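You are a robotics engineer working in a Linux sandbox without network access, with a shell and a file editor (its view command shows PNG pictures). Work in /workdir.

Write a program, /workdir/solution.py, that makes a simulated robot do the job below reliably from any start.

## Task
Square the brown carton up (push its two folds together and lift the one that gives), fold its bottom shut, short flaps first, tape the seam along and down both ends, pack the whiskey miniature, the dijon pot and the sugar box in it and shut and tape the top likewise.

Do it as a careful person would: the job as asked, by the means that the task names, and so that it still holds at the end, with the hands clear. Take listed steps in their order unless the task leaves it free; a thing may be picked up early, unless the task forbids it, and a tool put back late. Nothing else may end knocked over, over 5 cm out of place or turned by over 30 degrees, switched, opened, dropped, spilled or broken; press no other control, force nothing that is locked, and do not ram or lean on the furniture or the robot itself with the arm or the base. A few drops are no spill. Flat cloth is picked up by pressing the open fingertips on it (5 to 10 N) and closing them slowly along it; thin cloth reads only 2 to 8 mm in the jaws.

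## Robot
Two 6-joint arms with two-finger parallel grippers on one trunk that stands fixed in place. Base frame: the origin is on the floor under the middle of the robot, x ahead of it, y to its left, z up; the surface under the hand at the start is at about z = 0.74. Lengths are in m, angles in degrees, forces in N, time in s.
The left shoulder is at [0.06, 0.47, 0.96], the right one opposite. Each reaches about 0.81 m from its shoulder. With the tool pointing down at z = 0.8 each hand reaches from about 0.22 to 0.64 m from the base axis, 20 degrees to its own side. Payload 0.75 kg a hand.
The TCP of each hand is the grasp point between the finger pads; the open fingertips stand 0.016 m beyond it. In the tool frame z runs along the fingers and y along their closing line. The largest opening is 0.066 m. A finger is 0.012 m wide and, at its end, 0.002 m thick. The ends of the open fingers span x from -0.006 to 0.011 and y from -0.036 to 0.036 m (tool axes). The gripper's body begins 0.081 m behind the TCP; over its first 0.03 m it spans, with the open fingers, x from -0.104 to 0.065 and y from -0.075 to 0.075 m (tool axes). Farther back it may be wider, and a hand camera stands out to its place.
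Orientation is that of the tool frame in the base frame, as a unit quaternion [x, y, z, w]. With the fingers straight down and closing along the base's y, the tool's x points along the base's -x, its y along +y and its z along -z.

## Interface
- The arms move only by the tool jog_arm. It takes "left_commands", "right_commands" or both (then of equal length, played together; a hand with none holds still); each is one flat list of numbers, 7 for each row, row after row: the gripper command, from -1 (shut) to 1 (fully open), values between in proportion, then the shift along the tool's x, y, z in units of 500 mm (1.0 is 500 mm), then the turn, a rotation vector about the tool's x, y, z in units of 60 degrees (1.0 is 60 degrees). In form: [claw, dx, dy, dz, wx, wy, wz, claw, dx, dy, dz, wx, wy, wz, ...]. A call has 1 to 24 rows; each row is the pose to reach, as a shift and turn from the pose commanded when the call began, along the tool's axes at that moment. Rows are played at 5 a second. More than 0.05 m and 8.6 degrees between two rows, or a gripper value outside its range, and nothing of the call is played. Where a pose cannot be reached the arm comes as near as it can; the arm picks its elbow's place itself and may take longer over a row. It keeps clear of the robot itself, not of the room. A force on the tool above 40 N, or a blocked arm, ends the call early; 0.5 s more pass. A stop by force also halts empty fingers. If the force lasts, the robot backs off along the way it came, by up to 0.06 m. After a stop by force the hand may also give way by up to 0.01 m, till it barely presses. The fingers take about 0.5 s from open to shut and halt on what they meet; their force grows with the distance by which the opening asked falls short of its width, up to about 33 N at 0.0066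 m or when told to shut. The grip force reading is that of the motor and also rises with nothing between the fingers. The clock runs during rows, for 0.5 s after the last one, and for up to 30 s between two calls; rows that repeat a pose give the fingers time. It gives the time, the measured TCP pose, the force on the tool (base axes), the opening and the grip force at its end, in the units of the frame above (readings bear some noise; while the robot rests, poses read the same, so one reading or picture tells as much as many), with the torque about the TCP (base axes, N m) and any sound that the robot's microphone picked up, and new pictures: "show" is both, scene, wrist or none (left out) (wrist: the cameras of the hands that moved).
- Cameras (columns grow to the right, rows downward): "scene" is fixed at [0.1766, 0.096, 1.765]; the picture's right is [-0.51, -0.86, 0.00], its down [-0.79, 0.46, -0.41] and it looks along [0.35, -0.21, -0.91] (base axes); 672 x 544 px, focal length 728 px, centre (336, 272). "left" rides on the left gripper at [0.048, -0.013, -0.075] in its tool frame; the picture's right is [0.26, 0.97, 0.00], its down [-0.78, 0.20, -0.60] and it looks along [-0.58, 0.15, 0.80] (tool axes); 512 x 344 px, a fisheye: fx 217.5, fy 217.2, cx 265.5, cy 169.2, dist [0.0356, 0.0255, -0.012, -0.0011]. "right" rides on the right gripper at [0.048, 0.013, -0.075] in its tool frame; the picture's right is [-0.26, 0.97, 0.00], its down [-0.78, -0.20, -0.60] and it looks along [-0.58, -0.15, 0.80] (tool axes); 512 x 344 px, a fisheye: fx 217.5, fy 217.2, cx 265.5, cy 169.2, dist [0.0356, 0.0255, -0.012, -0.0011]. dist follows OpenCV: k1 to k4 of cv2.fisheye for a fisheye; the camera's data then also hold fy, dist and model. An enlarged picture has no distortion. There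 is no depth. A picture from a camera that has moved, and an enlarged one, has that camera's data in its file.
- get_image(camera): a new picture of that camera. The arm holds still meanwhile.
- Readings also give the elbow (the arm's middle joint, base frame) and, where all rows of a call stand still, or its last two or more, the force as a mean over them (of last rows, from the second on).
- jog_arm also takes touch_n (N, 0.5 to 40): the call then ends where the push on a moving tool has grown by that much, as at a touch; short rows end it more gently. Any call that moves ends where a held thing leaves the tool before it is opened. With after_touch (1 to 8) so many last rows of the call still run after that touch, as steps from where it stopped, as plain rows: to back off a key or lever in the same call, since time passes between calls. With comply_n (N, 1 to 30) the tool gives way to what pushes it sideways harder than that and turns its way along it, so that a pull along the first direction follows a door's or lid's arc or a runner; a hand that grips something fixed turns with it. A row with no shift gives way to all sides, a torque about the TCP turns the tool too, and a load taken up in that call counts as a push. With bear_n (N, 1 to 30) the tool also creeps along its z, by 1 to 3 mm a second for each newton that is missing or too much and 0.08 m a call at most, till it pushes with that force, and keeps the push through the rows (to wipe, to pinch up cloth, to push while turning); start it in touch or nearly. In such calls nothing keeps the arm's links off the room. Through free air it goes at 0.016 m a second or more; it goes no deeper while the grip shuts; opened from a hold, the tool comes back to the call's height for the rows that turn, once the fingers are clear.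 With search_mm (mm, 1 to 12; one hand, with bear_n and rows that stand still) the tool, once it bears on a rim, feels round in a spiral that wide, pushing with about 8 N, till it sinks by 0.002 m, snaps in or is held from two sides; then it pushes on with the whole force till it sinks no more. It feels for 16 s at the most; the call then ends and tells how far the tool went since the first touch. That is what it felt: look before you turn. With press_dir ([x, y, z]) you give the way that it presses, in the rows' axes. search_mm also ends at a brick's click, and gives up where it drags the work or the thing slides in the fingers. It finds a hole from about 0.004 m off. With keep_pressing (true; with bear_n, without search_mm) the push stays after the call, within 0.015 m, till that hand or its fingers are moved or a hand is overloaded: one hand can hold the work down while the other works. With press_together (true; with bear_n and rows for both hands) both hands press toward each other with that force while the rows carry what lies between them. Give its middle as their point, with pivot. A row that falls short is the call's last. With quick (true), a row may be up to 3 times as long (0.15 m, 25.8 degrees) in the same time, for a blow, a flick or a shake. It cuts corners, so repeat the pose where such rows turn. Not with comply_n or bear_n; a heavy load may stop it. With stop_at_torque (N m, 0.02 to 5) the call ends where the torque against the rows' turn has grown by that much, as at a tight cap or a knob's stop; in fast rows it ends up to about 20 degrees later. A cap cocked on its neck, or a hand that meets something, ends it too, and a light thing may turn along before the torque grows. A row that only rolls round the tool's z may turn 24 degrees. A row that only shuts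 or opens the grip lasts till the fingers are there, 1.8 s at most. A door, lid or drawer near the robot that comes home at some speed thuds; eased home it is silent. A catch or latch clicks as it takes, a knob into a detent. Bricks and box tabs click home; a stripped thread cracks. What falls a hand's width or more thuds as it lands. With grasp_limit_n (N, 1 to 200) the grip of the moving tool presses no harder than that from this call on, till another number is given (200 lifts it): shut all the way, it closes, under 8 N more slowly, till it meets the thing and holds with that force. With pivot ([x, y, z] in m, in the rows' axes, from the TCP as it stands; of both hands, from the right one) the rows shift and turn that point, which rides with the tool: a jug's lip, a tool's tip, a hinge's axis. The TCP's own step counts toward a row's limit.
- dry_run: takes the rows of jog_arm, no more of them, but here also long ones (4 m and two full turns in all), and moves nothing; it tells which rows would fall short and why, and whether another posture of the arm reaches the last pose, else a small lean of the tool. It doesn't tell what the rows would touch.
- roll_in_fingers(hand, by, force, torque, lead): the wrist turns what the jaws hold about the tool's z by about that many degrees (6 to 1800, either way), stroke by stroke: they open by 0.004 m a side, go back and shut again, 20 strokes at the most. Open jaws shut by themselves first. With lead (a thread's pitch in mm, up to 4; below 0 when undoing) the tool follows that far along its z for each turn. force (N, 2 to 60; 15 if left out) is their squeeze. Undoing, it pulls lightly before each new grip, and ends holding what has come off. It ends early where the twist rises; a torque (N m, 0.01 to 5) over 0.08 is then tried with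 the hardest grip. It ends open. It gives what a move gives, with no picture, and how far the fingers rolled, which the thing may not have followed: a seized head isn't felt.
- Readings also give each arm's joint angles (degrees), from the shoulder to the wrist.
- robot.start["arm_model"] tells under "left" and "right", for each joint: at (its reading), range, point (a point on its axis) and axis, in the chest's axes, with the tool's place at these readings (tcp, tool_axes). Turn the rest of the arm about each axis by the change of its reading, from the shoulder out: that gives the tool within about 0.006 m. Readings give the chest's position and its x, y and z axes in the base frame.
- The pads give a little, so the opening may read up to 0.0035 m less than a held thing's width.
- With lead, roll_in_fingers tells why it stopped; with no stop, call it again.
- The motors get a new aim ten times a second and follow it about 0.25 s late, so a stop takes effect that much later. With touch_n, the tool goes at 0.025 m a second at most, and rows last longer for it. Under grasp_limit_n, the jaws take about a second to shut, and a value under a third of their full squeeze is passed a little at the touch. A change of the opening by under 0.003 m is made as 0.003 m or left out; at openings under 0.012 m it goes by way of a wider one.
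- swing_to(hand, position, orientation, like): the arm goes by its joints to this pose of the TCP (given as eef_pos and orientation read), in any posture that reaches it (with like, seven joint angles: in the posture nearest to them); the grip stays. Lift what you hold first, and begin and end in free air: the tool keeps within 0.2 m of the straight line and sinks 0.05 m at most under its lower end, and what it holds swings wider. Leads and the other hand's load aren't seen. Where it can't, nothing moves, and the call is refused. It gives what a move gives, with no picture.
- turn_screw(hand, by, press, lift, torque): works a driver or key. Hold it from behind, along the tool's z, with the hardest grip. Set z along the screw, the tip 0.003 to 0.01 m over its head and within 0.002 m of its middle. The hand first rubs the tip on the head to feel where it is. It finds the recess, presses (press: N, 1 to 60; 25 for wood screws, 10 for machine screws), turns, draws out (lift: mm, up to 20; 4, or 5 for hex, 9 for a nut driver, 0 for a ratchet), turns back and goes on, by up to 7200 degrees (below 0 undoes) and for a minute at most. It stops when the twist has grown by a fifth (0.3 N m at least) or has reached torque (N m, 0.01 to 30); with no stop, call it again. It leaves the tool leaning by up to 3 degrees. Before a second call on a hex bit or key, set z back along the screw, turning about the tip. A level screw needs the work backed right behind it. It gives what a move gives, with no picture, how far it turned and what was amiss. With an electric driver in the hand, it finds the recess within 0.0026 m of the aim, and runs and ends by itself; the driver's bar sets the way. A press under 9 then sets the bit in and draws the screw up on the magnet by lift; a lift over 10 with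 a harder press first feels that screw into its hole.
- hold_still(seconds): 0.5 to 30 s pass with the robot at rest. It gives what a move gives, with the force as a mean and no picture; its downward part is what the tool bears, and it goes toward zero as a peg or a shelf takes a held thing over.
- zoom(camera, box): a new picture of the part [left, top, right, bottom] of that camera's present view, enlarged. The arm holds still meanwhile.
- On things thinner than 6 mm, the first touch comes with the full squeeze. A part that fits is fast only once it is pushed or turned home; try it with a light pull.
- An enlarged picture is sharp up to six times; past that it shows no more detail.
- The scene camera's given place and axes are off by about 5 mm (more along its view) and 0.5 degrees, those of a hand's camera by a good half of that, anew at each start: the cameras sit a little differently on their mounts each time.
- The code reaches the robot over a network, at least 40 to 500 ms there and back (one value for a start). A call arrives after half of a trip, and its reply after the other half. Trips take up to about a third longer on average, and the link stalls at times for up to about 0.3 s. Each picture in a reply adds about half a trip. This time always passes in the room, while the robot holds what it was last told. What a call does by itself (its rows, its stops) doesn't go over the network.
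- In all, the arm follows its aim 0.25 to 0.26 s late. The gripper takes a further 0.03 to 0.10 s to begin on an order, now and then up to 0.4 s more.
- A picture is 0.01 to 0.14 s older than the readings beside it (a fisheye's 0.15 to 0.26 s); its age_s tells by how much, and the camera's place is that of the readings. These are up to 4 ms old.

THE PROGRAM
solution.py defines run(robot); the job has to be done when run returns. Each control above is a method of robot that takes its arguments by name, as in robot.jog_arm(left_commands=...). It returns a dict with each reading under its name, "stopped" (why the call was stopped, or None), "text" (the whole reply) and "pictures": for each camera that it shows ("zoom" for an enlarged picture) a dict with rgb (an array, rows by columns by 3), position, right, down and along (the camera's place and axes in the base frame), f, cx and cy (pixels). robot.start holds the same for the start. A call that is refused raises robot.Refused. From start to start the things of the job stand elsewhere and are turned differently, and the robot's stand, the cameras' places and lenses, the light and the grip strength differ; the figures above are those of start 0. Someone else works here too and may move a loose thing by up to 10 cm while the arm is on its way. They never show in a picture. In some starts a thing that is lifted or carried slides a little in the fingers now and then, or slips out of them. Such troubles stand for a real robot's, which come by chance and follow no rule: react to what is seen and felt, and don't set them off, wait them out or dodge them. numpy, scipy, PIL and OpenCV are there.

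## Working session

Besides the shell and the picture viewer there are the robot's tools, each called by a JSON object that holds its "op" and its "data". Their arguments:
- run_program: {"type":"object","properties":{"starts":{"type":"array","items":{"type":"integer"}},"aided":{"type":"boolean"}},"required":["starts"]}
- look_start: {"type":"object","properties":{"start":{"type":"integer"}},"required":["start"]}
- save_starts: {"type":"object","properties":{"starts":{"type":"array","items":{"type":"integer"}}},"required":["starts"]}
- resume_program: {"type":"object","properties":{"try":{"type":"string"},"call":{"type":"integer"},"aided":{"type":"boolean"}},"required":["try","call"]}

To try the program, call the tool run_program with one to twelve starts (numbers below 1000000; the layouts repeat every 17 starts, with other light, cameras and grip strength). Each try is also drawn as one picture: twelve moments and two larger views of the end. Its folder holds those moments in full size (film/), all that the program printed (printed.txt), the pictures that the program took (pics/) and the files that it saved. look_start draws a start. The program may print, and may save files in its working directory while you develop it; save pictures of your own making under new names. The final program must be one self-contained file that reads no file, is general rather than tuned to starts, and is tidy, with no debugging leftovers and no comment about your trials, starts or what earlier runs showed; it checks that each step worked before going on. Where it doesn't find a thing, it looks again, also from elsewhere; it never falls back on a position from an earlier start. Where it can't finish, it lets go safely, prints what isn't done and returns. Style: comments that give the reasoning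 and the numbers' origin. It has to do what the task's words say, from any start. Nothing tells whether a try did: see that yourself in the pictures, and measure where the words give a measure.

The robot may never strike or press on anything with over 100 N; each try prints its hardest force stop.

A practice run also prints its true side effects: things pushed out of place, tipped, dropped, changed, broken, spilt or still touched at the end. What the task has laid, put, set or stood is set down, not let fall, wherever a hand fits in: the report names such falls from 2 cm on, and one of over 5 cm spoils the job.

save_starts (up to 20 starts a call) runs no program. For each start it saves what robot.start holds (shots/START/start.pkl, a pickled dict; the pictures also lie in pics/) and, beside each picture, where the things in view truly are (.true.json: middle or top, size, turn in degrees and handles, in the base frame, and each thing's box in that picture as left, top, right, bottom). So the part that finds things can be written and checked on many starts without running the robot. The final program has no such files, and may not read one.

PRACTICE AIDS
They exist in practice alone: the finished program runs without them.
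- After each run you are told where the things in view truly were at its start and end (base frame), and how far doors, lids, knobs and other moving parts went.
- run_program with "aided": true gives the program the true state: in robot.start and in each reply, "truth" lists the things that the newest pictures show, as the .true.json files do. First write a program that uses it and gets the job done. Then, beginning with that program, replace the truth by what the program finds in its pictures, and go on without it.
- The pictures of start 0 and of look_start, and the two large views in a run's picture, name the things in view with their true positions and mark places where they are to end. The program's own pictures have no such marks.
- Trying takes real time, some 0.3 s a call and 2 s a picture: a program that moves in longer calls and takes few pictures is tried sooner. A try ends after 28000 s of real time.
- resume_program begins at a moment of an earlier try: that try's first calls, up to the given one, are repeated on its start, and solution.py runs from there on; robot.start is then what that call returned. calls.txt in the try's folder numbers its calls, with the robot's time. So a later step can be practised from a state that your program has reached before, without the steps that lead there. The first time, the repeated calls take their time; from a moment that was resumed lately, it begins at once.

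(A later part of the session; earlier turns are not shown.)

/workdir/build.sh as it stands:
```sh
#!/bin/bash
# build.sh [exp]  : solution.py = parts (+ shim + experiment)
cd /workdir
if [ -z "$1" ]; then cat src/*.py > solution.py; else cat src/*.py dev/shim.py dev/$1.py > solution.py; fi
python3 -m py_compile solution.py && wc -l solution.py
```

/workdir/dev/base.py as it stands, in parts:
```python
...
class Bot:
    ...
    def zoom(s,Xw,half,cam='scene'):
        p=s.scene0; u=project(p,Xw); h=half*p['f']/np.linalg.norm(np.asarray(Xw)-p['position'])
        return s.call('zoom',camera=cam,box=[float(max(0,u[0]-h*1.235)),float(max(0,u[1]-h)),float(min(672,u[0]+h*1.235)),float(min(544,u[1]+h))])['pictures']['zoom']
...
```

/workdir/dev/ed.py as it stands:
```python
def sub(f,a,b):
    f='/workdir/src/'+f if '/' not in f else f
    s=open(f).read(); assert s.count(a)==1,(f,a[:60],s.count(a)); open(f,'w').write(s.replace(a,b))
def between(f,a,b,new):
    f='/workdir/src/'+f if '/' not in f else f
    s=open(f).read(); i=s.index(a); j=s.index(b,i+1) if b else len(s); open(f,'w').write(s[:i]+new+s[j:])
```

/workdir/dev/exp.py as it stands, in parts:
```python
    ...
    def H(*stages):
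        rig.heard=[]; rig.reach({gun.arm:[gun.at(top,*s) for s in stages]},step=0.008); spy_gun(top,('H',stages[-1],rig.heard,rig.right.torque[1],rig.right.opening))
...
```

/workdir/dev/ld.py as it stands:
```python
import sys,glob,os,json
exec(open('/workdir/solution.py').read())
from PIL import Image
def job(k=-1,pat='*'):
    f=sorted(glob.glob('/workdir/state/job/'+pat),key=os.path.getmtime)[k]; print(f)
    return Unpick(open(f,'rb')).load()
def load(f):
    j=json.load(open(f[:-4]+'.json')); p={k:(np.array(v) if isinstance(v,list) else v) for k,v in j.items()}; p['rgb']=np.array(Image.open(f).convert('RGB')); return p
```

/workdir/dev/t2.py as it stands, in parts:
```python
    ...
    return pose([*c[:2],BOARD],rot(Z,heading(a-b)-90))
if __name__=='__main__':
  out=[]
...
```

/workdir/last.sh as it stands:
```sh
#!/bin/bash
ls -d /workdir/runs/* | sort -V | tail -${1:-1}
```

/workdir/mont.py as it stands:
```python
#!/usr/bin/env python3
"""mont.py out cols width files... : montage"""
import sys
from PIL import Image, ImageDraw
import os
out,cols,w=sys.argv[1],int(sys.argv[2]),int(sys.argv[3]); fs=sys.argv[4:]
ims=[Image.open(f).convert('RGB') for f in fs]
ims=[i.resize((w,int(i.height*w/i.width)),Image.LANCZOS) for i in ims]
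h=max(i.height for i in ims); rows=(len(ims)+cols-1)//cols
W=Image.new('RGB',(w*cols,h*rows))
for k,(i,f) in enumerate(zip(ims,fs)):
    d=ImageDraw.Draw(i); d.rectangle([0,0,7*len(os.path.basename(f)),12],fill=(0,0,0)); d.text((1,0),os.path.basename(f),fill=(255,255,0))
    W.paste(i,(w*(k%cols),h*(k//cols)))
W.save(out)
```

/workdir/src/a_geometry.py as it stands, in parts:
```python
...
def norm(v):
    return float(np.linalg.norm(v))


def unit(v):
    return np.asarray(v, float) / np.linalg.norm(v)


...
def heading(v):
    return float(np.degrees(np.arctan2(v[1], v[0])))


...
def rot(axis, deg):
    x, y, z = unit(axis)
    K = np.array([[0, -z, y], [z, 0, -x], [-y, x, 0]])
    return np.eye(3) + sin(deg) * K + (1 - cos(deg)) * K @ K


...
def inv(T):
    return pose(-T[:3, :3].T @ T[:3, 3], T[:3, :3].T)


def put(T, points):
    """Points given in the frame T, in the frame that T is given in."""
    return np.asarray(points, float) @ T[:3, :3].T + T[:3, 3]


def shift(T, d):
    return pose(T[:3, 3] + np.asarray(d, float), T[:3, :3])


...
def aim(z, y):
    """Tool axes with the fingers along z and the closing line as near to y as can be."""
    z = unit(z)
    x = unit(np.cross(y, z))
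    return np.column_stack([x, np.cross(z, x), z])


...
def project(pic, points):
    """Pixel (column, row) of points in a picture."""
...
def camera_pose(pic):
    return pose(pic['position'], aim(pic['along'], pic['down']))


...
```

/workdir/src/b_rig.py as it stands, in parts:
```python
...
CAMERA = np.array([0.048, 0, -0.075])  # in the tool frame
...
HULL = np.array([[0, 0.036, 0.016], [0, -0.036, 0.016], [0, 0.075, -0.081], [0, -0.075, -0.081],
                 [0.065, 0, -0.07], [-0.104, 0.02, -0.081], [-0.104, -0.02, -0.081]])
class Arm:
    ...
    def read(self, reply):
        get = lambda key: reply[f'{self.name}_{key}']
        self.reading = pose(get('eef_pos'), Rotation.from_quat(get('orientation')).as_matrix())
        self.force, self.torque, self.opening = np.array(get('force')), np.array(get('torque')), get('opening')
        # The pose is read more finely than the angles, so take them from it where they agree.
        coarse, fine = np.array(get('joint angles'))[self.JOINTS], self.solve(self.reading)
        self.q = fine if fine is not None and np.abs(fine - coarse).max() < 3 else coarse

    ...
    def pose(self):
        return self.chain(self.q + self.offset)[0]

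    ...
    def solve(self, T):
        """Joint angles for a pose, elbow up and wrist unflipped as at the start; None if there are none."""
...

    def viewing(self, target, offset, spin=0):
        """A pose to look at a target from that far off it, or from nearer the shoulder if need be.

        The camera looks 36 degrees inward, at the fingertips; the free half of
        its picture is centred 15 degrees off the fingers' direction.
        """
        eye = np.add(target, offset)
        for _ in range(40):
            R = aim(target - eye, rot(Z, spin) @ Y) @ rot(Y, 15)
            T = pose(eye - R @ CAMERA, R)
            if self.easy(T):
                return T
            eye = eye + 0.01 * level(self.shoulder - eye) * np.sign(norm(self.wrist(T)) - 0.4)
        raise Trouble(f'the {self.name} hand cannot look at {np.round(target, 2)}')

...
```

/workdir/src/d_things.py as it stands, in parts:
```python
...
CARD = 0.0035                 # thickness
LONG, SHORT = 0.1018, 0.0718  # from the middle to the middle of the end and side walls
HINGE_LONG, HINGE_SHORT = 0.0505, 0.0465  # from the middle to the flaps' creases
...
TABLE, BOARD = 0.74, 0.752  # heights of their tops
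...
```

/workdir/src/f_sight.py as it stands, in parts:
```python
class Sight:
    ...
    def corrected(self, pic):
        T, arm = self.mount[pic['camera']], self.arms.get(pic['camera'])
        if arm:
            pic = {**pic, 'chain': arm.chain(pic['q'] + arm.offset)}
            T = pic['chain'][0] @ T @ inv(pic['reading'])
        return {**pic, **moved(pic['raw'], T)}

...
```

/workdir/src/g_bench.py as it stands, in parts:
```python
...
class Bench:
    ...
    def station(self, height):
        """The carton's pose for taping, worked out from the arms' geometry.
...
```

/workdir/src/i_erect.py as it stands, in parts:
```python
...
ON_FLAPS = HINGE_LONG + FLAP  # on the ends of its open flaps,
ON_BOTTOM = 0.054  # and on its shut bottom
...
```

{"op": "resume_program", "data": {"try": "081_start19", "call": 563, "aided": true}}

```text
start 19: the program ran to its end; ended at 892 s after 80 calls; force stops 0; side effects: parcel gun is still touched; picture: runs/091_start19/film.png
truly, at the start (base frame, m): brown carton middle [0.321, -0.087, 0.754], turned -90.0 degrees; whiskey miniature middle [0.225, 0.2, 0.792], turned -15.0 degrees; brown carton inside top [0.277, -0.087, 0.825], turned -90.0 degrees; dijon pot middle [0.394, 0.209, 0.785], turned -51.0 degrees; sugar box middle [0.505, 0.086, 0.791], turned -151.0 degrees; brown carton left wall middle [0.321, -0.057, 0.76], turned to 2.0 degrees (shut 90.0, open 0.0); brown carton left top flap middle [0.404, -0.056, 0.76], turned to 0.0 degrees (shut 90.0, open 0.0); brown carton front top flap middle [0.408, -0.087, 0.754], turned to 0.0 degrees (shut 90.0, open 0.0); grey packing board middle [0.347, -0.157, 0.746], turned -90.0 degrees; brown carton left bottom flap middle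 [0.239, -0.057, 0.76], turned to 0.0 degrees (shut 90.0, open 0.0); brown carton back wall middle [0.322, -0.227, 0.763], turned to 178.0 degrees (shut 90.0, open 0.0); brown carton front bottom flap middle [0.235, -0.087, 0.754], turned to 0.0 degrees (shut 90.0, open 0.0); brown carton back top flap middle [0.408, -0.226, 0.763], turned to 0.0 degrees (shut 90.0, open 0.0); brown carton back bottom flap middle [0.236, -0.227, 0.763], turned to 0.0 degrees (shut 90.0, open 0.0); carton leaflet middle [0.671, -0.151, 0.873], turned -88.0 degrees; red tape gun middle [0.347, -0.472, 0.781], turned 0.0 degrees
truly, at the end (base frame, m): brown carton middle [0.371, -0.121, 0.873], turned 4.0 degrees; brown carton inside top [0.366, -0.049, 0.918], turned 4.0 degrees; dijon pot middle [0.435, 0.456, 0.773], turned -51.0 degrees; sugar box middle [0.555, 0.452, 0.779], turned -141.0 degrees; red tape gun middle [0.354, -0.249, 1.106], turned 34.0 degrees; brown carton back bottom flap middle [0.367, -0.013, 0.924], turned to 90.3 degrees (shut 90.0, open 0.0); brown carton left bottom flap middle [0.302, -0.054, 0.92], turned to 90.0 degrees (shut 90.0, open 0.0); brown carton front bottom flap middle [0.369, -0.085, 0.924], turned to 90.3 degrees (shut 90.0, open 0.0); brown carton right bottom flap middle [0.434, -0.044, 0.92], turned to 90.0 degrees (shut 90.0, open 0.0); brown carton back wall middle [0.365, 0.023, 0.873], turned to 91.4 degrees (shut 90.0, open 0.0); brown carton left wall middle [0.266, -0.056, 0.873], turned to 88.6 degrees (shut 90.0, open 0.0); brown carton right wall middle [0.47, -0.042, 0.873], turned to 88.6 degrees (shut 90.0, open 0.0); brown carton back top flap middle [0.365, 0.022, 0.787], turned to 1.6 degrees (shut 90.0, open 0.0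); brown carton left top flap middle [0.266, -0.056, 0.791], turned to 0.0 degrees (shut 90.0, open 0.0); grey packing board middle [0.347, -0.157, 0.746], turned -90.0 degrees; carton leaflet middle [0.671, -0.151, 0.873], turned -88.0 degrees
truly, parts that move: brown carton left wall turns from 90 (shut) to 0 (open) degrees: 2 at the start, 2 to 88.9 on the way, 88.6 at the end; brown carton left top flap turns from 90 (shut) to 0 (open) degrees: 0 at the start, 0 to 0 on the way, 0 at the end; brown carton front top flap turns from 90 (shut) to 0 (open) degrees: 0 at the start, 0 to 2.6 on the way, 0.2 at the end; brown carton left bottom flap turns from 90 (shut) to 0 (open) degrees: 0 at the start, 0 to 90.1 on the way, 90 at the end; brown carton back wall turns from 90 (shut) to 0 (open) degrees: 178 at the start, 91.1 to 178 on the way, 91.4 at the end; brown carton front bottom flap turns from 90 (shut) to 0 (open) degrees: 0 at the start, 0 to 90.4 on the way, 90.3 at the end; brown carton back top flap turns from 90 (shut) to 0 (open) degrees: 0 at the start, -2 to 1.9 on the way, 1.6 at the end; brown carton back bottom flap turns from 90 (shut) to 0 (open) degrees: 0 at the start, 0 to 90.4 on the way, 90.3 at the end
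gun q 0.53
   'after', 0.021 true [133  14  41] 12 read [134  12  41] 11 F [ 0  1 -7] [-4 -1  0]
14 -0.94;17 -0.95;20 -1.02;23 -1.14;   0.107, 0.003, 8, 23, 2, -0.86, 0.026 true [112  -1  -6] 8 read [48 -5 13] -11 F [  6   1 -11] [-4 -2  0]
   'H', 0.075, 0.024, 3, ['rip'], 0.08, 0.021 true [76  5 15] 4 read [75  1 25] 3 F [ 4  2 -8] [-4 -2  0]
   0.075, -0.002, 3, 0, 0.09, 0.021 true [75  7 12] 5 read [78  9 21] 4 F [ 5  4 10] [-4 -1  0]
   0.09, -0.002, 3, 1, 0.48, 0.021 true [80  4 12] 3 read [86  7 20] 3 F [-11  -5   3] [-4 -1  0]
   0.025, -0.002, 3, 2, 0.05, 0.021 true [25  1 11] 5 read [28  4 20] 5 F [10  6  3] [-4 -1  0]
   -0.03, -0.002, 3, 2, 0.06, 0.021 true [-32  -4  11] 4 read [-27   5  19] 5 F [9 5 4] [-4 -5  0]
   -0.07, -0.002, 3, 1, 0.05, 0.021 true [-72  -3  11] 4 read [-67   5  19] 5 F [8 5 4] [-4 -5  0]
   -0.11, 0.0, 3, 1, 0.32, 0.021 true [-115   -4    3] 4 read [-113    3   11] 3 F [ 4  4 -2] [-4 -5  0]
   -0.137, 0.004, 5, 0, 0.11, 0.021 true [-141   -5    0] 6 read [-138    1    7] 6 F [ 8  6 -4] [-4 -5  0]
   'H', -0.130, -0.012, 50, [], 0.38, 0.021 true [-131   -4  -18] 49 read [-133    1  -13] 49 F [1 0 2] [-4 -5  0]
-14 0.63;-17 0.66;-20 0.88;-23 1.2;   -0.109, -0.012, 50, -23, 0, 1.53, 0.028 true [-117    4  -27] 47 read [-72   5  38] 68 F [-6  0  2] [-2 -5  0]
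   -0.109, -0.056, 50, -23, 1, 1.4, 0.028 true [-117    6  -71] 47 read [-72   6  -5] 69 F [-4  0  3] [-1 -5  0]
   -0.109, -0.056, 50, 5, 0, 0.21, 0.026 true [-166    2 -102] 30 read [-121    2  -64] 45 F [  1   2 -13] [-1 -5  0]
   -0.164, -0.015, 35.0, 0, 0.25, 0.025 true [-209    1  -42] 22 read [-165    1  -14] 35 F [  2   2 -12] [-1 -5  0]
D8#621
```

```bash
cd /workdir && python3 mont.py v/a.png 3 400 $(ls $(./last.sh)/pics/*zoom*.png | tail -3)
```

```text
(no output)
```

View /workdir/v/a.png

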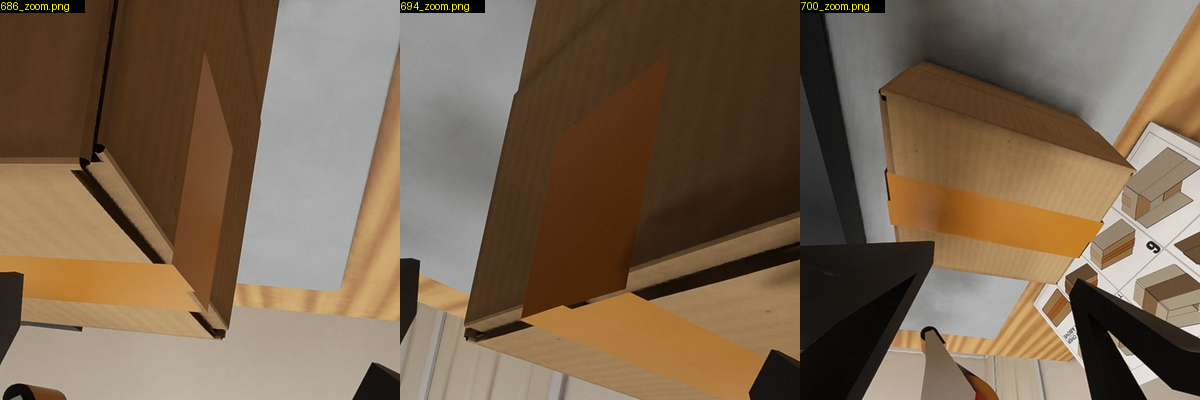

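```bash
cd /workdir && cat src/c_fit.py src/f_sight.py && sed -n 1,45p src/e_find.py
```

```text
# ---------------------------------------------------------------------------
# Fitting wire models to the edges in a picture
# ---------------------------------------------------------------------------

class Edges:
    """How far each pixel is from an edge, for each of twelve edge directions."""

    BINS = 12

    def __init__(self, pic, mask=None):
        rgb = pic['rgb'].astype(np.float32)
        # Logarithms make a step count the same in sun and shade.
        img = np.log(rgb + 20)
        self.rows, self.cols = rgb.shape[:2]
        near = True if mask is None else cv2.dilate(mask.astype(np.uint8), np.ones((7, 7), np.uint8)) > 0
        v, u = np.mgrid[-10:11, -10:11].astype(np.float32)
        strength = []
        for i in range(self.BINS):
            c, s = cos(180 * i / self.BINS), sin(180 * i / self.BINS)
            across, along = u * c + v * s, v * c - u * s
            # A long, narrow derivative: straight edges add up, grain and corrugation do not.
            kernel = across * np.exp(-across**2 / 2.4 - along**2 / 28)
            step = cv2.filter2D(img, -1, kernel / np.abs(kernel).sum() * 2)
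            strength.append(np.sqrt((step**2).mean(2)))
        strongest = np.max(strength, 0)
        self.dist = np.empty((2, self.BINS, self.rows, self.cols), np.float32)
        for i, g in enumerate(strength):
            c, s = cos(180 * i / self.BINS), sin(180 * i / self.BINS)
            ridge = near & (g > 0.8 * strongest)
            for sign in (1, -1):
                move = np.float32([[1, 0, sign * c], [0, 1, sign * s]])
                ridge &= g >= cv2.warpAffine(g, move, (self.cols, self.rows))
            for k, least in enumerate((0.05, 0.14)):  # faint and clear steps in brightness
                free = (~(ridge & (g > least))).astype(np.uint8)
                self.dist[k, i] = cv2.distanceTransform(free, cv2.DIST_L2, 3)

    def support(self, pixels, tangents, blur):
        """0 to 1 for each point: does an edge of its direction pass within about blur pixels?"""
        normal = np.degrees(np.arctan2(tangents[:, 0], -tangents[:, 1]))
        i = np.round(normal * self.BINS / 180).astype(int) % self.BINS
        u = np.clip(np.round(pixels[..., 0]), 0, self.cols - 1).astype(int)
        v = np.clip(np.round(pixels[..., 1]), 0, self.rows - 1).astype(int)
        d = np.minimum(self.dist[:, i, v, u], 200)
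        return np.exp(-0.5 * (d / blur)**2).mean(0)


def wire(edges, model, x):
    """Pixels and directions of the model points that can be seen, and which these are."""
    pic, points, tangents, seen = model(x, True)
    pixels = project(pic, points)
    seen = seen & in_view(pic, pixels)
    return pixels[seen], (project(pic, points + 0.001 * tangents) - pixels)[seen], seen


def match(edges, model, x, blur=1.6):
    """The share of the model's outline that lies on edges."""
    pixels, tangents, _ = wire(edges, model, x)
    return float(edges.support(pixels, tangents, blur).mean()) if len(pixels) >= 8 else 0.0


def slopes(model, x, spread, seen):
    """How the seen points' pixels move as each free number grows by its spread."""
    def pixels(y):
        pic, points, _, _ = model(y, False)
        return project(pic, points[seen])

    here = pixels(x)
    return np.array([(pixels(x + 0.05 * spread * (np.arange(len(x)) == j)) - here) / 0.05
                     for j in np.flatnonzero(spread)])


def doubt(edges, model, x, spread):
    """Covariance of a fit, from the points that lie on edges.

    Neighbours on an edge err together, so each counts as good to 2.5 pixels only.
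    """
    pixels, tangents, seen = wire(edges, model, x)
    across = tangents[:, ::-1] * [1, -1] / np.maximum(np.linalg.norm(tangents, axis=1), 1e-9)[:, None]
    J = (slopes(model, x, spread, seen) * across).sum(2) * edges.support(pixels, tangents, 1.6) / 2.5
    free = np.flatnonzero(spread)
    cov = np.zeros((len(x), len(x)))
    cov[np.ix_(free, free)] = np.linalg.inv(J @ J.T + 0.04 * np.eye(len(J))) * np.outer(spread[free], spread[free])
    return cov


def fit(edges, model, start, spread, blur=10.0, tries=2):
    """The model's numbers that lay its outline best on the edges, and the match.

    model(x, hide) gives the camera, points on its edges, their directions and
    which are seen. The search draws many candidates about the estimate, keeps
    the best and narrows down, while the edges count from ever nearer.
    """
    start, spread = np.asarray(start, float), np.asarray(spread, float)
    free = np.flatnonzero(spread)
    random = np.random.default_rng(0)
    best = (-1.0, 0.0, start)
    for attempt in range(tries):
        mean, cov = np.zeros(len(free)), np.eye(len(free))
        x = start.copy()
        for step, width in enumerate(np.geomspace(blur / (1 + attempt), 1.2, 18)):
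            pixels, tangents, seen = wire(edges, model, x)
            if len(pixels) < 8:
                break
            draws = random.multivariate_normal(np.zeros(len(free)), cov, 1200 if step < 3 else 400)
            draws[0] = 0
            places = pixels + np.tensordot(draws, slopes(model, x, spread, seen), 1)
            score = edges.support(places, tangents, width).mean(1) - 0.004 * ((mean + draws)**2).sum(1)
            elite = draws[np.argsort(-score)[:30]]
            mean = mean + elite.mean(0)
            cov = 0.6 * np.atleast_2d(np.cov(elite.T)) + 0.4 * cov
            x[free] = start[free] + mean * spread[free]
        quality = match(edges, model, x)
        best = max(best, (quality - 0.004 * mean @ mean, quality, x), key=lambda b: b[0])
    return best[2], best[1]


class Sight:
    """Where the carton is, and how far off the cameras and the arms' readings are.

    The readings of the joints are off by constant angles and each camera sits a
    little askew. Every picture of the carton tells something about all of
    these, so they are estimated together in one Kalman filter.
    """

    SLOTS = {'scene': 6, 'left': 12, 'right': 24}  # after the carton's six; a hand has mount, then joints
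    # The outline of the open fingertips, as the left camera sees it on the plane of their ends (tool x, y).
    FINGERS = [[(0.001, -0.0545), (0.007, -0.0383), (0.007, -0.0336), (-0.0025, -0.0335), (-0.02, -0.0397)],
               [(0.003, 0.0545), (0.0073, 0.0368), (0.007, 0.033), (-0.0025, 0.0333), (-0.02, 0.045)]]

    def __init__(self, rig):
        self.rig = rig
        self.arms = {arm.name: arm for arm in rig.arms}
        self.mount = {camera: np.eye(4) for camera in self.SLOTS}
        self.eye = np.array(rig.robot.start['pictures']['scene']['position'])
        self.carton = np.eye(4)
        # The spreads follow the robot's description, with room for its worse cases.
        hand = [0.003] * 3 + [0.35] * 3 + [1.2, 0.7, 0.8, 3.5, 2.5, 2.5]
        self.cov = np.diag(np.square([0] * 6 + [0.007] * 3 + [0.6] * 3 + hand + hand))

    def expect(self, T, shift_by, turn_by):
        """The carton has been moved to about T, give or take these along and about the base's axes."""
        self.carton = T
        self.cov[:6], self.cov[:, :6] = 0, 0
        self.cov[:6, :6] = np.diag(np.square([*shift_by, *turn_by]))

    def picture(self, camera, box=None):
        """A new picture, with the camera put where it truly is."""
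        if box is None:
            pic = self.rig.call('get_image', camera=camera)['pictures'][camera]
        else:
            pic = self.rig.call('zoom', camera=camera, box=[float(v) for v in box])['pictures']['zoom']
        pic = {**pic, **{key: np.array(pic[key]) for key in ('position', 'right', 'down', 'along')}}
        arm = self.arms.get(camera)
        return self.corrected({'camera': camera, 'raw': pic, **({'q': arm.q, 'reading': arm.reading} if arm else {})})

    def corrected(self, pic):
        T, arm = self.mount[pic['camera']], self.arms.get(pic['camera'])
        if arm:
            pic = {**pic, 'chain': arm.chain(pic['q'] + arm.offset)}
            T = pic['chain'][0] @ T @ inv(pic['reading'])
        return {**pic, **moved(pic['raw'], T)}

    def effects(self, pic):
        """How each unknown shifts and turns the carton as this picture shows it."""
        tool, *joints = pic.get('chain', (np.eye(4), [], []))
        axes = tool[:3, :3].T
        hinges = [(axis, pic['position']) for axis in axes] + list(zip(*joints))
        columns = [[*axis, 0, 0, 0] for axis in axes]
        columns += [[*np.radians(np.cross(axis, self.carton[:3, 3] - point)), *axis] for axis, point in hinges]
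        H = np.eye(6, len(self.cov))
        first = self.SLOTS[pic['camera']]
        H[:, first:first + len(columns)] = -np.transpose(columns)
        return H

    def learn_mount(self, pic):
        """The open fingertips are in every picture of a hand's camera and show how it sits."""
        arm, first = self.arms[pic['camera']], self.SLOTS[pic['camera']]
        lines = [(np.array([*a, FINGERTIP]), np.array([*b, FINGERTIP]))
                 for outline in np.multiply(self.FINGERS, [1, arm.out[1]]) for a, b in zip(outline, outline[1:])]
        along = [(a + t * (b - a), unit(b - a)) for a, b in lines for t in np.linspace(0.15, 0.85, 8)]
        points, tangents = np.transpose(along, (1, 0, 2))
        pic = self.corrected(pic)
        in_tool = moved(pic, inv(pic['chain'][0]))

        def model(x, _):
            return moved(in_tool, twist(x, CAMERA)), points, tangents, np.ones(len(points), bool)

        edges, spread = Edges(pic), np.array([0.003] * 3 + [0.05] * 3)
        x, quality = fit(edges, model, np.zeros(6), spread, 10)
        if quality > 0.7:
            # A turn of the camera looks like a shift at the fingertips; the filter sorts them out.
            H = np.zeros((3, len(self.cov)))
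            H[:, first:first + 6] = np.hstack([np.eye(3), np.radians(np.cross(np.eye(3), FINGERTIP * Z - CAMERA)).T])
            noise = doubt(edges, model, x, spread)[:3, :3] + 0.0005**2 * np.eye(3)
            self.absorb(lambda: (x[:3], H), noise, rounds=1)

    def learn(self, pic, plates, shape=(), spread=(), least=0.45):
        """Fit the carton in a picture and take in the result.

        plates(shape) gives its panels; the shape is fitted along, within its
        spread. False if the picture does not show the carton as expected.
        """
        pic = self.corrected(pic)
        if pic['camera'] in self.arms:
            # The offsets change a little with the posture, so older pictures count for less.
            joints = self.SLOTS[pic['camera']] + 6 + np.arange(6)
            self.cov[joints, joints] += 0.06**2
        H = self.effects(pic)
        floor = np.diag(np.square([0.001] * 3 + [0.3] * 3))  # what is left after a full calibration
        expected = H @ self.cov @ H.T + floor
        root = np.linalg.cholesky(expected)

        def shown(x):
            return twist(root @ x[:6], self.carton[:3, 3]) @ self.carton

        def model(x, hide):
            return (pic, *carton_wire(shown(x), plates(x[6:]), pic['position'] if hide else None))

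        edges = Edges(pic, colours(pic)['brown'])
        spread = np.array([1.2] * 6 + list(spread))
        scale = pic['f'] / norm(self.carton[:3, 3] - pic['position'])
        blur = np.clip(1.2 * scale * np.sqrt(np.trace(expected[:3, :3])), 6, 30)
        x, self.quality = fit(edges, model, [0] * 6 + list(shape), spread, blur, tries=4 if blur > 20 else 2)
        cov = doubt(edges, model, x, spread)
        seen, noise = root @ x[:6], root @ cov[:6, :6] @ root.T + floor
        # 35 is far out for the chi-square of six numbers.
        if self.quality < least or seen @ np.linalg.solve(expected + noise, seen) > 35:
            return False
        from_camera = inv(camera_pose(pic)) @ shown(x)

        def measure():
            now = self.corrected(pic)
            T = camera_pose(now) @ from_camera
            misfit = [*(T[:3, 3] - self.carton[:3, 3]), *rotvec(T[:3, :3] @ self.carton[:3, :3].T)]
            return np.array(misfit), self.effects(now)

        self.absorb(measure, noise)
        return True

    def agreement(self, views, T, plates):
        """How much of such a carton's outline lies on edges, less how much does not; views are (picture, edges)."""
        total = 0.0
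        for pic, edges in views:
            pixels, tangents, _ = wire(edges, lambda *_: (pic, *carton_wire(T, plates, pic['position'])), None)
            total += (edges.support(pixels, tangents, 2.5) - 0.45).sum()
        return total

    def search(self, pic, plates, near):
        """Look for the carton within 0.12 m of the pose near, at any slant; gives the match and the pose."""
        edges, best = Edges(pic, colours(pic)['brown']), (-1.0, near)
        steps = np.mgrid[-0.12:0.121:0.004, -0.12:0.121:0.004, :1].reshape(3, -1).T
        for turn in range(-44, 45, 4):
            T = about(near, near[:3, 3], Z, turn)
            points, tangents, seen = carton_wire(T, plates, pic['position'])
            points, tangents = points[seen][::2], tangents[seen][::2]
            score = edges.support(project(pic, points + steps[:, None]),
                                  project(pic, points + 0.001 * tangents) - project(pic, points), 2.5).mean(1)
            best = max(best, (score.max(), shift(T, steps[score.argmax()])), key=lambda b: b[0])
        return best

    def absorb(self, measure, noise, rounds=3):
        """A Kalman update; it is repeated since a wrist can be off by more than a linear step."""
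        total = np.zeros(len(self.cov))
        for _ in range(rounds):
            misfit, H = measure()
            gain = self.cov @ H.T @ np.linalg.inv(H @ self.cov @ H.T + noise)
            step = gain @ (misfit + H @ total) - total
            self.amend(step)
            total += step
        self.cov -= gain @ H @ self.cov
        self.cov = (self.cov + self.cov.T) / 2

    def amend(self, d):
        self.carton = twist(d[:6], self.carton[:3, 3]) @ self.carton
        for camera, i in self.SLOTS.items():
            arm = self.arms.get(camera)
            middle = CAMERA if arm else self.eye
            self.mount[camera] = twist(d[i:i + 6], middle) @ self.mount[camera]
            if arm:
                # The arm stays where it is; only its goal is now known better.
                arm.offset = arm.offset + d[i + 6:i + 12]
                arm.goal_q = arm.goal_q + d[i + 6:i + 12]
                arm.goal = arm.chain(arm.goal_q)[0]


# ---------------------------------------------------------------------------
# Finding things in a picture
# ---------------------------------------------------------------------------

def colours(pic):
    """Masks by colour. The measures are log(red/green) and log(green/blue), which shade leaves alone."""
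    log = np.log(cv2.blur(pic['rgb'], (3, 3)).astype(np.float32) + 8)
    u, v, bright = log[..., 0] - log[..., 1], log[..., 1] - log[..., 2], log[..., 1]
    grey = (np.abs(u) < 0.22) & (np.abs(v) < 0.22) & (bright > 4.3)
    # Each camera has its own cast; what is nearly grey shows it.
    if grey.mean() > 0.02:
        u, v = u - np.median(u[grey]), v - np.median(v[grey])
    lit = log.max(2) > 3.7
    return {'grey': (np.abs(u) < 0.09) & (np.abs(v) < 0.12) & (bright > 4.3),
            'brown': (u > 0.03) & (u < 0.6) & (v > 0.12) & lit,  # card, tape and, alas, wood
            'red': (u > 0.5) & (u - v > 0.25) & lit,
            'green': (u < -0.04) & (v > 0.17) & lit,
            'amber': (v > 0.85) & (u > 0.25) & lit}


def find_rectangle(pic, height, half, inside, outside, turns):
    """The level rectangle whose rim best parts two colours, and the share of the rim that does."""
    cell, band = 0.005, 0.025
    x, y = np.mgrid[0:1:cell, -1:0.8:cell]
    pixels = project(pic, np.dstack([x, y, np.full_like(x, height)])).astype(np.float32)
    masks = colours(pic)
    top_view = cv2.remap(masks[inside].astype(np.float32) - masks[outside], pixels, None, cv2.INTER_LINEAR)
    n = int((np.hypot(*half) + band) / cell) + 1
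    dx, dy = np.mgrid[-n:n + 1, -n:n + 1] * cell
    best = (-1.0, None)
    for turn in turns:
        beyond = np.maximum(np.abs(dx * cos(turn) + dy * sin(turn)) - half[0],
                            np.abs(dy * cos(turn) - dx * sin(turn)) - half[1])
        rim = (-np.sign(beyond) * (np.abs(beyond) < band)).astype(np.float32)
        score = cv2.filter2D(top_view, -1, rim / np.abs(rim).sum(), borderType=cv2.BORDER_CONSTANT)
        k = score.argmax()
        best = max(best, (score.flat[k], pose([x.flat[k], y.flat[k], height], rot(Z, turn))), key=lambda b: b[0])
    return best[1], best[0]


def blobs(pic, colour, height, least):
    """Patches of a colour, largest first, as (pixel, area in m2 if it lay at that height)."""
    mask = cv2.morphologyEx(colours(pic)[colour].astype(np.uint8), cv2.MORPH_CLOSE, np.ones((5, 5), np.uint8))
```

```bash
cd /workdir
sed -n '/^def flip_true/,$p' dev/steps.py
```

```text
def flip_true(b,to,half=0.0735,sq=0.005):
    b.look('both'); B=box_true(b); c=B[:3,3]; print(B.round(3)); yaw=np.degrees(np.arctan(B[1,0]/B[0,0]))
    g0=c-Z*0.02
    H=lambda c,r,t,g,y=0: {h:hold_pose(h,c,180-r,-t,g,y) for h in SIDES}
    P=H(g0+[0,0,0.06],0,20,0.16,yaw)
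    for h in SIDES: b.swing(h,P[h],like=ik(h,P[h],flip=0))
    b.go(gl=1,gr=-1)
    b.reach(**H(g0,0,12,half+0.02,yaw))
    b.go(**H(g0,0,12,half-sq,yaw),step=0.004,show='both'); b.show('left'); b.show('right'); print(b.angles())
    up=np.array([*to,0.925]); end=np.array([*to,0.825])
    W=[H(g0+[0,0,0.03],0,12,half-sq,yaw),H(up,0,0,half-sq)]+[H(up,r,0,half-sq) for r in range(30,181,30)]+[H(end+[0,0,0.02],180,-12,half-sq)]
    for h in SIDES: chk(h,[w[h] for w in W],near=b.q(h))
    for a,z in ((0,2),(2,5),(5,8),(8,9)):
        b.go(**{h:[w[h] for w in W[a:z]] for h in SIDES},step=0.012,show='both'); b.show('left'); b.show('right'); print(box_true(b)[:3,2:].T.round(3))
    b.go(**H(end-[0,0,0.002],180,-12,half-sq),step=0.004)
    b.go(**H(end,180,-14,half+0.04),step=0.008,show='both'); print(b.angles(),box_true(b).round(3))

def out_pose(B,out,half,hz,a,r=0.05,lean=None,along=0.0,off=0.006):
    """shut fingertip on the inner face of a flap that is bent outward by a"""
    out=unit(out); ax=np.cross(out,Z); piv=B[:3,3]+Z*hz+out*half+along*ax
    R=aim(-Z,ax if lean is None else lean[0])
    if lean is not None: R=lean[1]@R
    return tip(piv+rot(ax,-a)@(r*Z-off*out),R)
def Bnow(b):
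    b.look('both'); B=box_true(b); ex=toward(B[:3,0],X); return pose(B[:3,3],np.column_stack([ex,np.cross(Z,ex),Z]))
def rep(b,tag=''):
    B=box_true(b); print(tag,' '.join(a for a in b.angles().split() if 'T=' in a),None if B is None else f"{B[:3,3].round(3)} yaw {np.degrees(np.arctan(B[1,0]/B[0,0])):.1f} tilt {np.degrees(np.arccos(abs(B[2,2]))):.1f}")
def splay_true(b,to):
    B=Bnow(b); G=tip([0.02,-0.0718,0.0505-0.012],aim(-Z,Y))
    b.by(left=[0,0.05,0.03])
    b.go(right=shift(B@G,[0,0,0.11]),gr=0.5); b.reach(right=B@G); b.go(gr=-1,hold=2)
    B=pose([*to,B[2,3]]); b.go(right=shift(B@G,[0,0,-0.001]),step=0.01,show='both'); rep(b,'placed')
    F=lambda a,off=0.006: out_pose(B,-X,0.1018,0.0465,a,lean=(X,rot(X,-20)),off=off)
    b.go(left=shift(F(0,0.02),[0,0,0.07])); b.reach(left=F(0,0.02))
    for a in (0,30,60,85):
        b.go(left=F(a),step=0.008,show='wrist'); rep(b,a)
    b.by(left=[0,0,0.06],show='wrist'); rep(b,'free')
    b.go(gr=0.5,hold=2); b.by(right=[0,0,0.12]); B=Bnow(b); ey=B[:3,1]
    H=lambda a,off=0.006: {h:out_pose(B,-SGN[h]*ey,0.0718,0.0505,a,lean=(-SGN[h]*X,rot(X,SGN[h]*25)),off=off) for h in SIDES}
    b.go(**{h:shift(T,[0,0,0.07]) for h,T in H(0,0.022).items()},gr=-1); b.reach(**H(0,0.022))
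    for a in (0,30,60,90):
        b.go(**H(a),step=0.008,show='wrist'); rep(b,a)
    b.by(left=[0,0,0.07],right=[0,0,0.07],show='both'); rep(b,'free')
def pack_true(b):
    B=Bnow(b); b.by(right=[0,-0.15,0.03]); b.by(left=[0,0.1,0.05])
    b.go(left=pose([0.38,0.55,1.0],rot(Z,-90)@DOWN),gl=1,show='wrist')
    for n,slot,hh in (('sugar box',(0.0,0.0),0.06),('dijon pot',(-0.058,-0.034),0.052),('whiskey miniature',(-0.06,0.038),0.045)):
        t=b.truth[n]; p=np.array(t['centre']); R=rot(X,-8)@rot(Z,-90)@DOWN; print(n,p,t['yaw'],R[:,0].round(1))
        Rp=R
        if n=='sugar box':
            y2=rot(Z,t['yaw'])@Y; Rp=rot(Z,(t['yaw']-90+90)%180-90)@R
        P=pose([p[0],p[1],t['foot_top_z'][0]+hh],Rp)
        b.go(left=shift(P,[0,0,0.1]),gl=1); b.reach(left=P); b.go(gl=-1,hold=3); w=b.opening('left'); print(w)
        Q=B@pose([*slot,0],R); Q[2,3]=0.760+hh
        up=lambda T:pose([*T[:2,3],1.02],T[:3,:3])
        chk('left',[up(P),up(Q),Q],near=b.q('left'))
        b.go(left=[up(P),up(Q)]); b.reach(left=shift(Q,[0,0,0.1])); b.go(left=shift(Q,[0,0,0.012]),step=0.015); b.go(left=Q,step=0.004,show='both'); b.show('left'); rep(b); print(b.truth[n]['centre'],b.truth[n]['tilt'])
        b.go(gl=min(1,(w+0.012)/0.033-1),hold=2); b.go(left=up(Q),step=0.015,show='both'); rep(b); print(b.truth[n]['centre'],b.truth[n]['tilt'])
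FOLD=[(0.075,0.018),(0.05,0.03),(0.025,0.043),(0.006,0.048),(-0.019,0.046),(-0.037,0.035),(-0.046,0.017),(-0.048,0.002)]
def open_pose(h,B,out,o,u,op,back,side):
    """leading fingertip at (o,u) from the hinge; closing line along out"""
    ex=B[:3,0]; piv=B[:3,3]+Z*0.0465+out*0.1018
    R=rot(B[:3,1],-back)@rot(ex,SGN[h]*side)@aim(-Z,-SGN[h]*ex)
    d=R[:,1]*np.sign(R[:,1]@out)
    return tip(piv+out*o+Z*u+d*op/2,R)
def close_true(b):
    B=Bnow(b); ex,ey=B[:3,0],B[:3,1]
    far=lambda o,u,op=0.058,back=0: open_pose('left',B,ex,o,u,op,back,25)
    near=lambda o,u,op=0.04,back=0: open_pose('right',B,-ex,o,u,op,back,25)
    Wn=[near(o,u,back=k) for (o,u),k in zip(FOLD,(15,15,15,15,12,8,4,0))]
    Wf=[far(min(o,0.012),max(u,0.045) if o>0 else u,back=k) for (o,u),k in zip(FOLD,(25,25,25,25,18,10,4,0))]
    chk('left',[shift(Wf[0],[0,0,0.06])]+Wf,near=b.q('left')); chk('right',Wn,near=b.q('right'))
    b.go(left=shift(Wf[0],[0,0.03,0.06]),right=shift(Wn[0],[0,-0.05,0.07]),gl=0.058/0.033-1,gr=0.04/0.033-1)
    b.reach(left=Wf[0],right=Wn[0])
    for a,z in ((1,4),(4,6),(6,8)):
        b.go(left=Wf[a:z],right=Wn[a:z],step=0.008,show='both'); rep(b,z)
    b.go(left=far(-0.049,-0.022),right=near(-0.048,-0.018),step=0.005,show='both'); rep(b,'down'); b.show('right')
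    for op in (0.045,0.03,0.02,0.014):
        b.go(left=far(0.008-op,-0.022,op),gl=op/0.033-1,hold=2,show='wrist'); rep(b,op)
    b.go(left=far(0.012-0.05,-0.022,0.05),gl=0.5,hold=1); b.by(left=[0,0.02,0.08],step=0.01,show='both'); rep(b,'free')
    F=lambda h,o,u: tip(B[:3,3]+Z*(0.0505+u)-SGN[h]*ey*(0.0718+o)-ex*0.0,flap_pose(B,-SGN[h]*ey,0,0,max(0,np.degrees(np.arctan2(-o,u))))[:3,:3])
    W=[F('left',*p) for p in FOLD+[(-0.048,-0.01)]]
    b.by(left=[-0.05,0.15,0.02],gl=-1); b.go(left=shift(W[0],[0,0.02,0.05])); b.reach(left=W[0])
    for a,z in ((1,4),(4,6),(6,9)):
        b.go(left=W[a:z],step=0.008,show='both'); rep(b,z)
    b.by(right=[0,-0.02,0.05],step=0.01); b.by(right=[0.03,-0.15,0.03],gr=-1,show='both'); rep(b,'r off')
    V=[F('right',*p) for p in FOLD+[(-0.048,-0.01)]]
    b.go(right=shift(V[0],[0,-0.02,0.05])); b.reach(right=V[0])
    for a,z in ((1,4),(4,6),(6,9)):
        b.go(right=V[a:z],step=0.008,show='both'); rep(b,z)
    b.go(left=W[3:-1][::-1],right=V[3:-1][::-1],step=0.012,show='both'); rep(b,'free'); b.by(left=[0,0.05,0.05],right=[0,-0.05,0.05])
```

```bash
cd /workdir && cat > dev/t16.py <<'EOF'
exec(open('dev/ld.py').read())
def contrast(pic, P, along, across):
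    s=np.linspace(-0.008,0.008,9); t=np.arange(-30,31)*0.002
    px=project(pic,P+s[:,None,None]*along+t[None,:,None]*across).astype(np.float32)
    log=np.log(cv2.remap(pic['rgb'].astype(np.float32),px,None,cv2.INTER_LINEAR)+8)
    c=np.median(log-log.mean(2,keepdims=True),0); L=np.median(log.mean(2),0)
    best=(0,)
    for k in range(24,37):
        band=np.median(c[k-10:k+11],0); a=band-np.median(c[k-20:k-13],0); b=band-np.median(c[k+14:k+21],0)
        m=unit(a+b+1e-9); best=max(best,(round(min(a@m,b@m),2),k-30,round(float((a+b)[0]-(a+b)[2])/2,2),round(float(np.median(L[k-10:k+11])-L[[k-17,k+17]].mean()),2)))
    return best
def faces(top):
    R=top[:3,:3]; out={}
    out['top']=[(put(top,[u,0,0]),R[:,0],R[:,1]) for u in np.linspace(-0.086,0.086,8)]
    for n,e in (('far',1),('near',-1)): out[n]=[(put(top,[e*(LONG+CARD/2),0,w]),Z,R[:,1]) for w in (-0.016,-0.04,-0.075)]
    return out
if __name__=='__main__':
    J=job(-1)[0]; b=J.bench; top=shift(b.carton,(HINGE_LONG+CARD/2)*Z)
    for run in sys.argv[1:]:
        fs=sorted(glob.glob(f'runs/{run}*/pics/*zoom.png'))[-3:]
        for f,n in zip(fs,('far','near','top')):
            pic=load(f); lf=load(f.replace(f[-12:],'%03d_left.png'%(int(f[-12:-9])-1)))
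            arm=b.left; q=None
            # correct by the hand's pose
            cam=camera_pose(lf); mount=pose([0.048,-0.013,-0.075],aim([-0.58,0.15,0.80],[-0.78,0.20,-0.60])); reading=cam@inv(mount); q=arm.solve(reading)
            for p in (pic,lf):
                c=b.sight.corrected({'camera':'left','raw':p,'q':q,'reading':reading})
                print(n,[tuple(float(v) for v in contrast(c,*a)) for a in faces(top)[n]])
EOF
python3 dev/t16.py 091
```

```text
/workdir/state/job/865.8_0.3827_-0.2538.pkl
far [(0.08, 1.0, 0.12, 0.22), (0.08, 1.0, -0.1, 0.32), (-0.0, 6.0, 0.48, 1.0)]
far [(0.07, 1.0, 0.1, 0.2), (0.06, 3.0, -0.07, 0.28), (0.01, -1.0, 0.01, 0.04)]
near [(0.52, 0.0, 0.73, -0.11), (0.37, 0.0, 0.52, -0.1), (0.0, 6.0, 0.38, 0.92)]
near [(0.51, -2.0, 0.72, -0.12), (0.37, -1.0, 0.52, -0.12), (0.0, 6.0, 0.01, 0.0)]
top [(0.33, 1.0, 0.47, -0.13), (0.32, 3.0, 0.46, -0.18), (0.65, 1.0, 0.91, -0.32), (0.52, -1.0, 0.72, -0.23), (0.52, 1.0, 0.71, -0.23), (0.58, 0.0, 0.8, -0.29), (0.67, 4.0, 0.91, -0.34), (0.73, 4.0, 1.0, -0.39)]
top [(0.32, 3.0, 0.45, -0.11), (0.31, 0.0, 0.45, -0.18), (0.53, 1.0, 0.76, -0.27), (0.52, 0.0, 0.72, -0.25), (0.55, 2.0, 0.75, -0.25), (0.6, 1.0, 0.82, -0.28), (0.68, 3.0, 0.92, -0.35), (0.73, 4.0, 0.98, -0.38)]
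```

```bash
cd /workdir && python3 - <<'EOF'
exec(open('dev/ed.py').read())
sub('src/b_rig.py','''    def viewing(self, target, offset, spin=0):''','''    def viewing(self, target, offset, spin=0, aside=0):''')
sub('src/b_rig.py','''        its picture is centred 15 degrees off the fingers' direction.
''','''        its picture is centred 15 degrees off the fingers' direction. With aside,
        the fingers point that far past the target along their closing line.
''')
sub('src/b_rig.py','''rot(Z, spin) @ Y) @ rot(Y, 15)''','''rot(Z, spin) @ Y) @ rot(X, -aside) @ rot(Y, 15)''')
EOF
./build.sh exp; cat > /tmp/t.py <<'EOF'
exec(open('dev/ld.py').read())
J=job(-1)[0]; b=J.bench
for bx in (.347,.39,.43,.502):
  b.board=pose([bx,-0.15,BOARD])
  for h in (ON_FLAPS,ON_BOTTOM):
    top=shift(b.station(h),0.052*Z)
    for arm in b.arms:
      out=[]
      for end,aside in ((1,0),(1,20),(1,40),(-1,0)):
        target=put(top,[end*LONG,0,-0.025]); off=np.array([0.08*end,0.15*arm.out[1],0.08])
        V=arm.viewing(target,off,heading(-off),aside*arm.out[1]); e=put(inv(top),put(V,CAMERA))-[end*LONG,0,-0.025]; H=put(V,HULL)
        out.append(f"{np.degrees(np.arcsin(end*e[0]/norm(e))):3.0f} x{H[:,0].max()-bx:.2f} z{H[:,2].min():.2f}")
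      print(bx,round(h,2),arm.name[0],' | '.join(out))
EOF
python3 /tmp/t.py
```

```text
1976 solution.py
/workdir/state/job/865.8_0.3827_-0.2538.pkl
0.347 0.12 l  21 x0.24 z0.96 |  30 x0.26 z0.96 |  30 x0.26 z0.96 |  21 x-0.08 z0.96
0.347 0.12 r  18 x0.25 z0.96 |  21 x0.26 z0.96 |  21 x0.26 z0.96 |  28 x-0.06 z0.95
0.347 0.05 l  24 x0.24 z0.89 |  30 x0.26 z0.89 |  30 x0.26 z0.89 |  22 x-0.06 z0.88
0.347 0.05 r  21 x0.26 z0.89 |  21 x0.26 z0.89 |  21 x0.26 z0.89 |  26 x-0.04 z0.86
0.39 0.12 l   8 x0.22 z0.96 |  13 x0.23 z0.96 |  18 x0.25 z0.96 |  26 x-0.07 z0.95
0.39 0.12 r  18 x0.23 z0.96 |  26 x0.26 z0.96 |  26 x0.26 z0.96 |  21 x-0.06 z0.95Traceback (most recent call last):
  File "/tmp/t.py", line 11, in <module>
    V=arm.viewing(target,off,heading(-off),aside*arm.out[1]); e=put(inv(top),put(V,CAMERA))-[end*LONG,0,-0.025]; H=put(V,HULL)
  File "<string>", line 302, in viewing
Trouble: the left hand cannot look at [ 0.31 -0.06  0.83]
```

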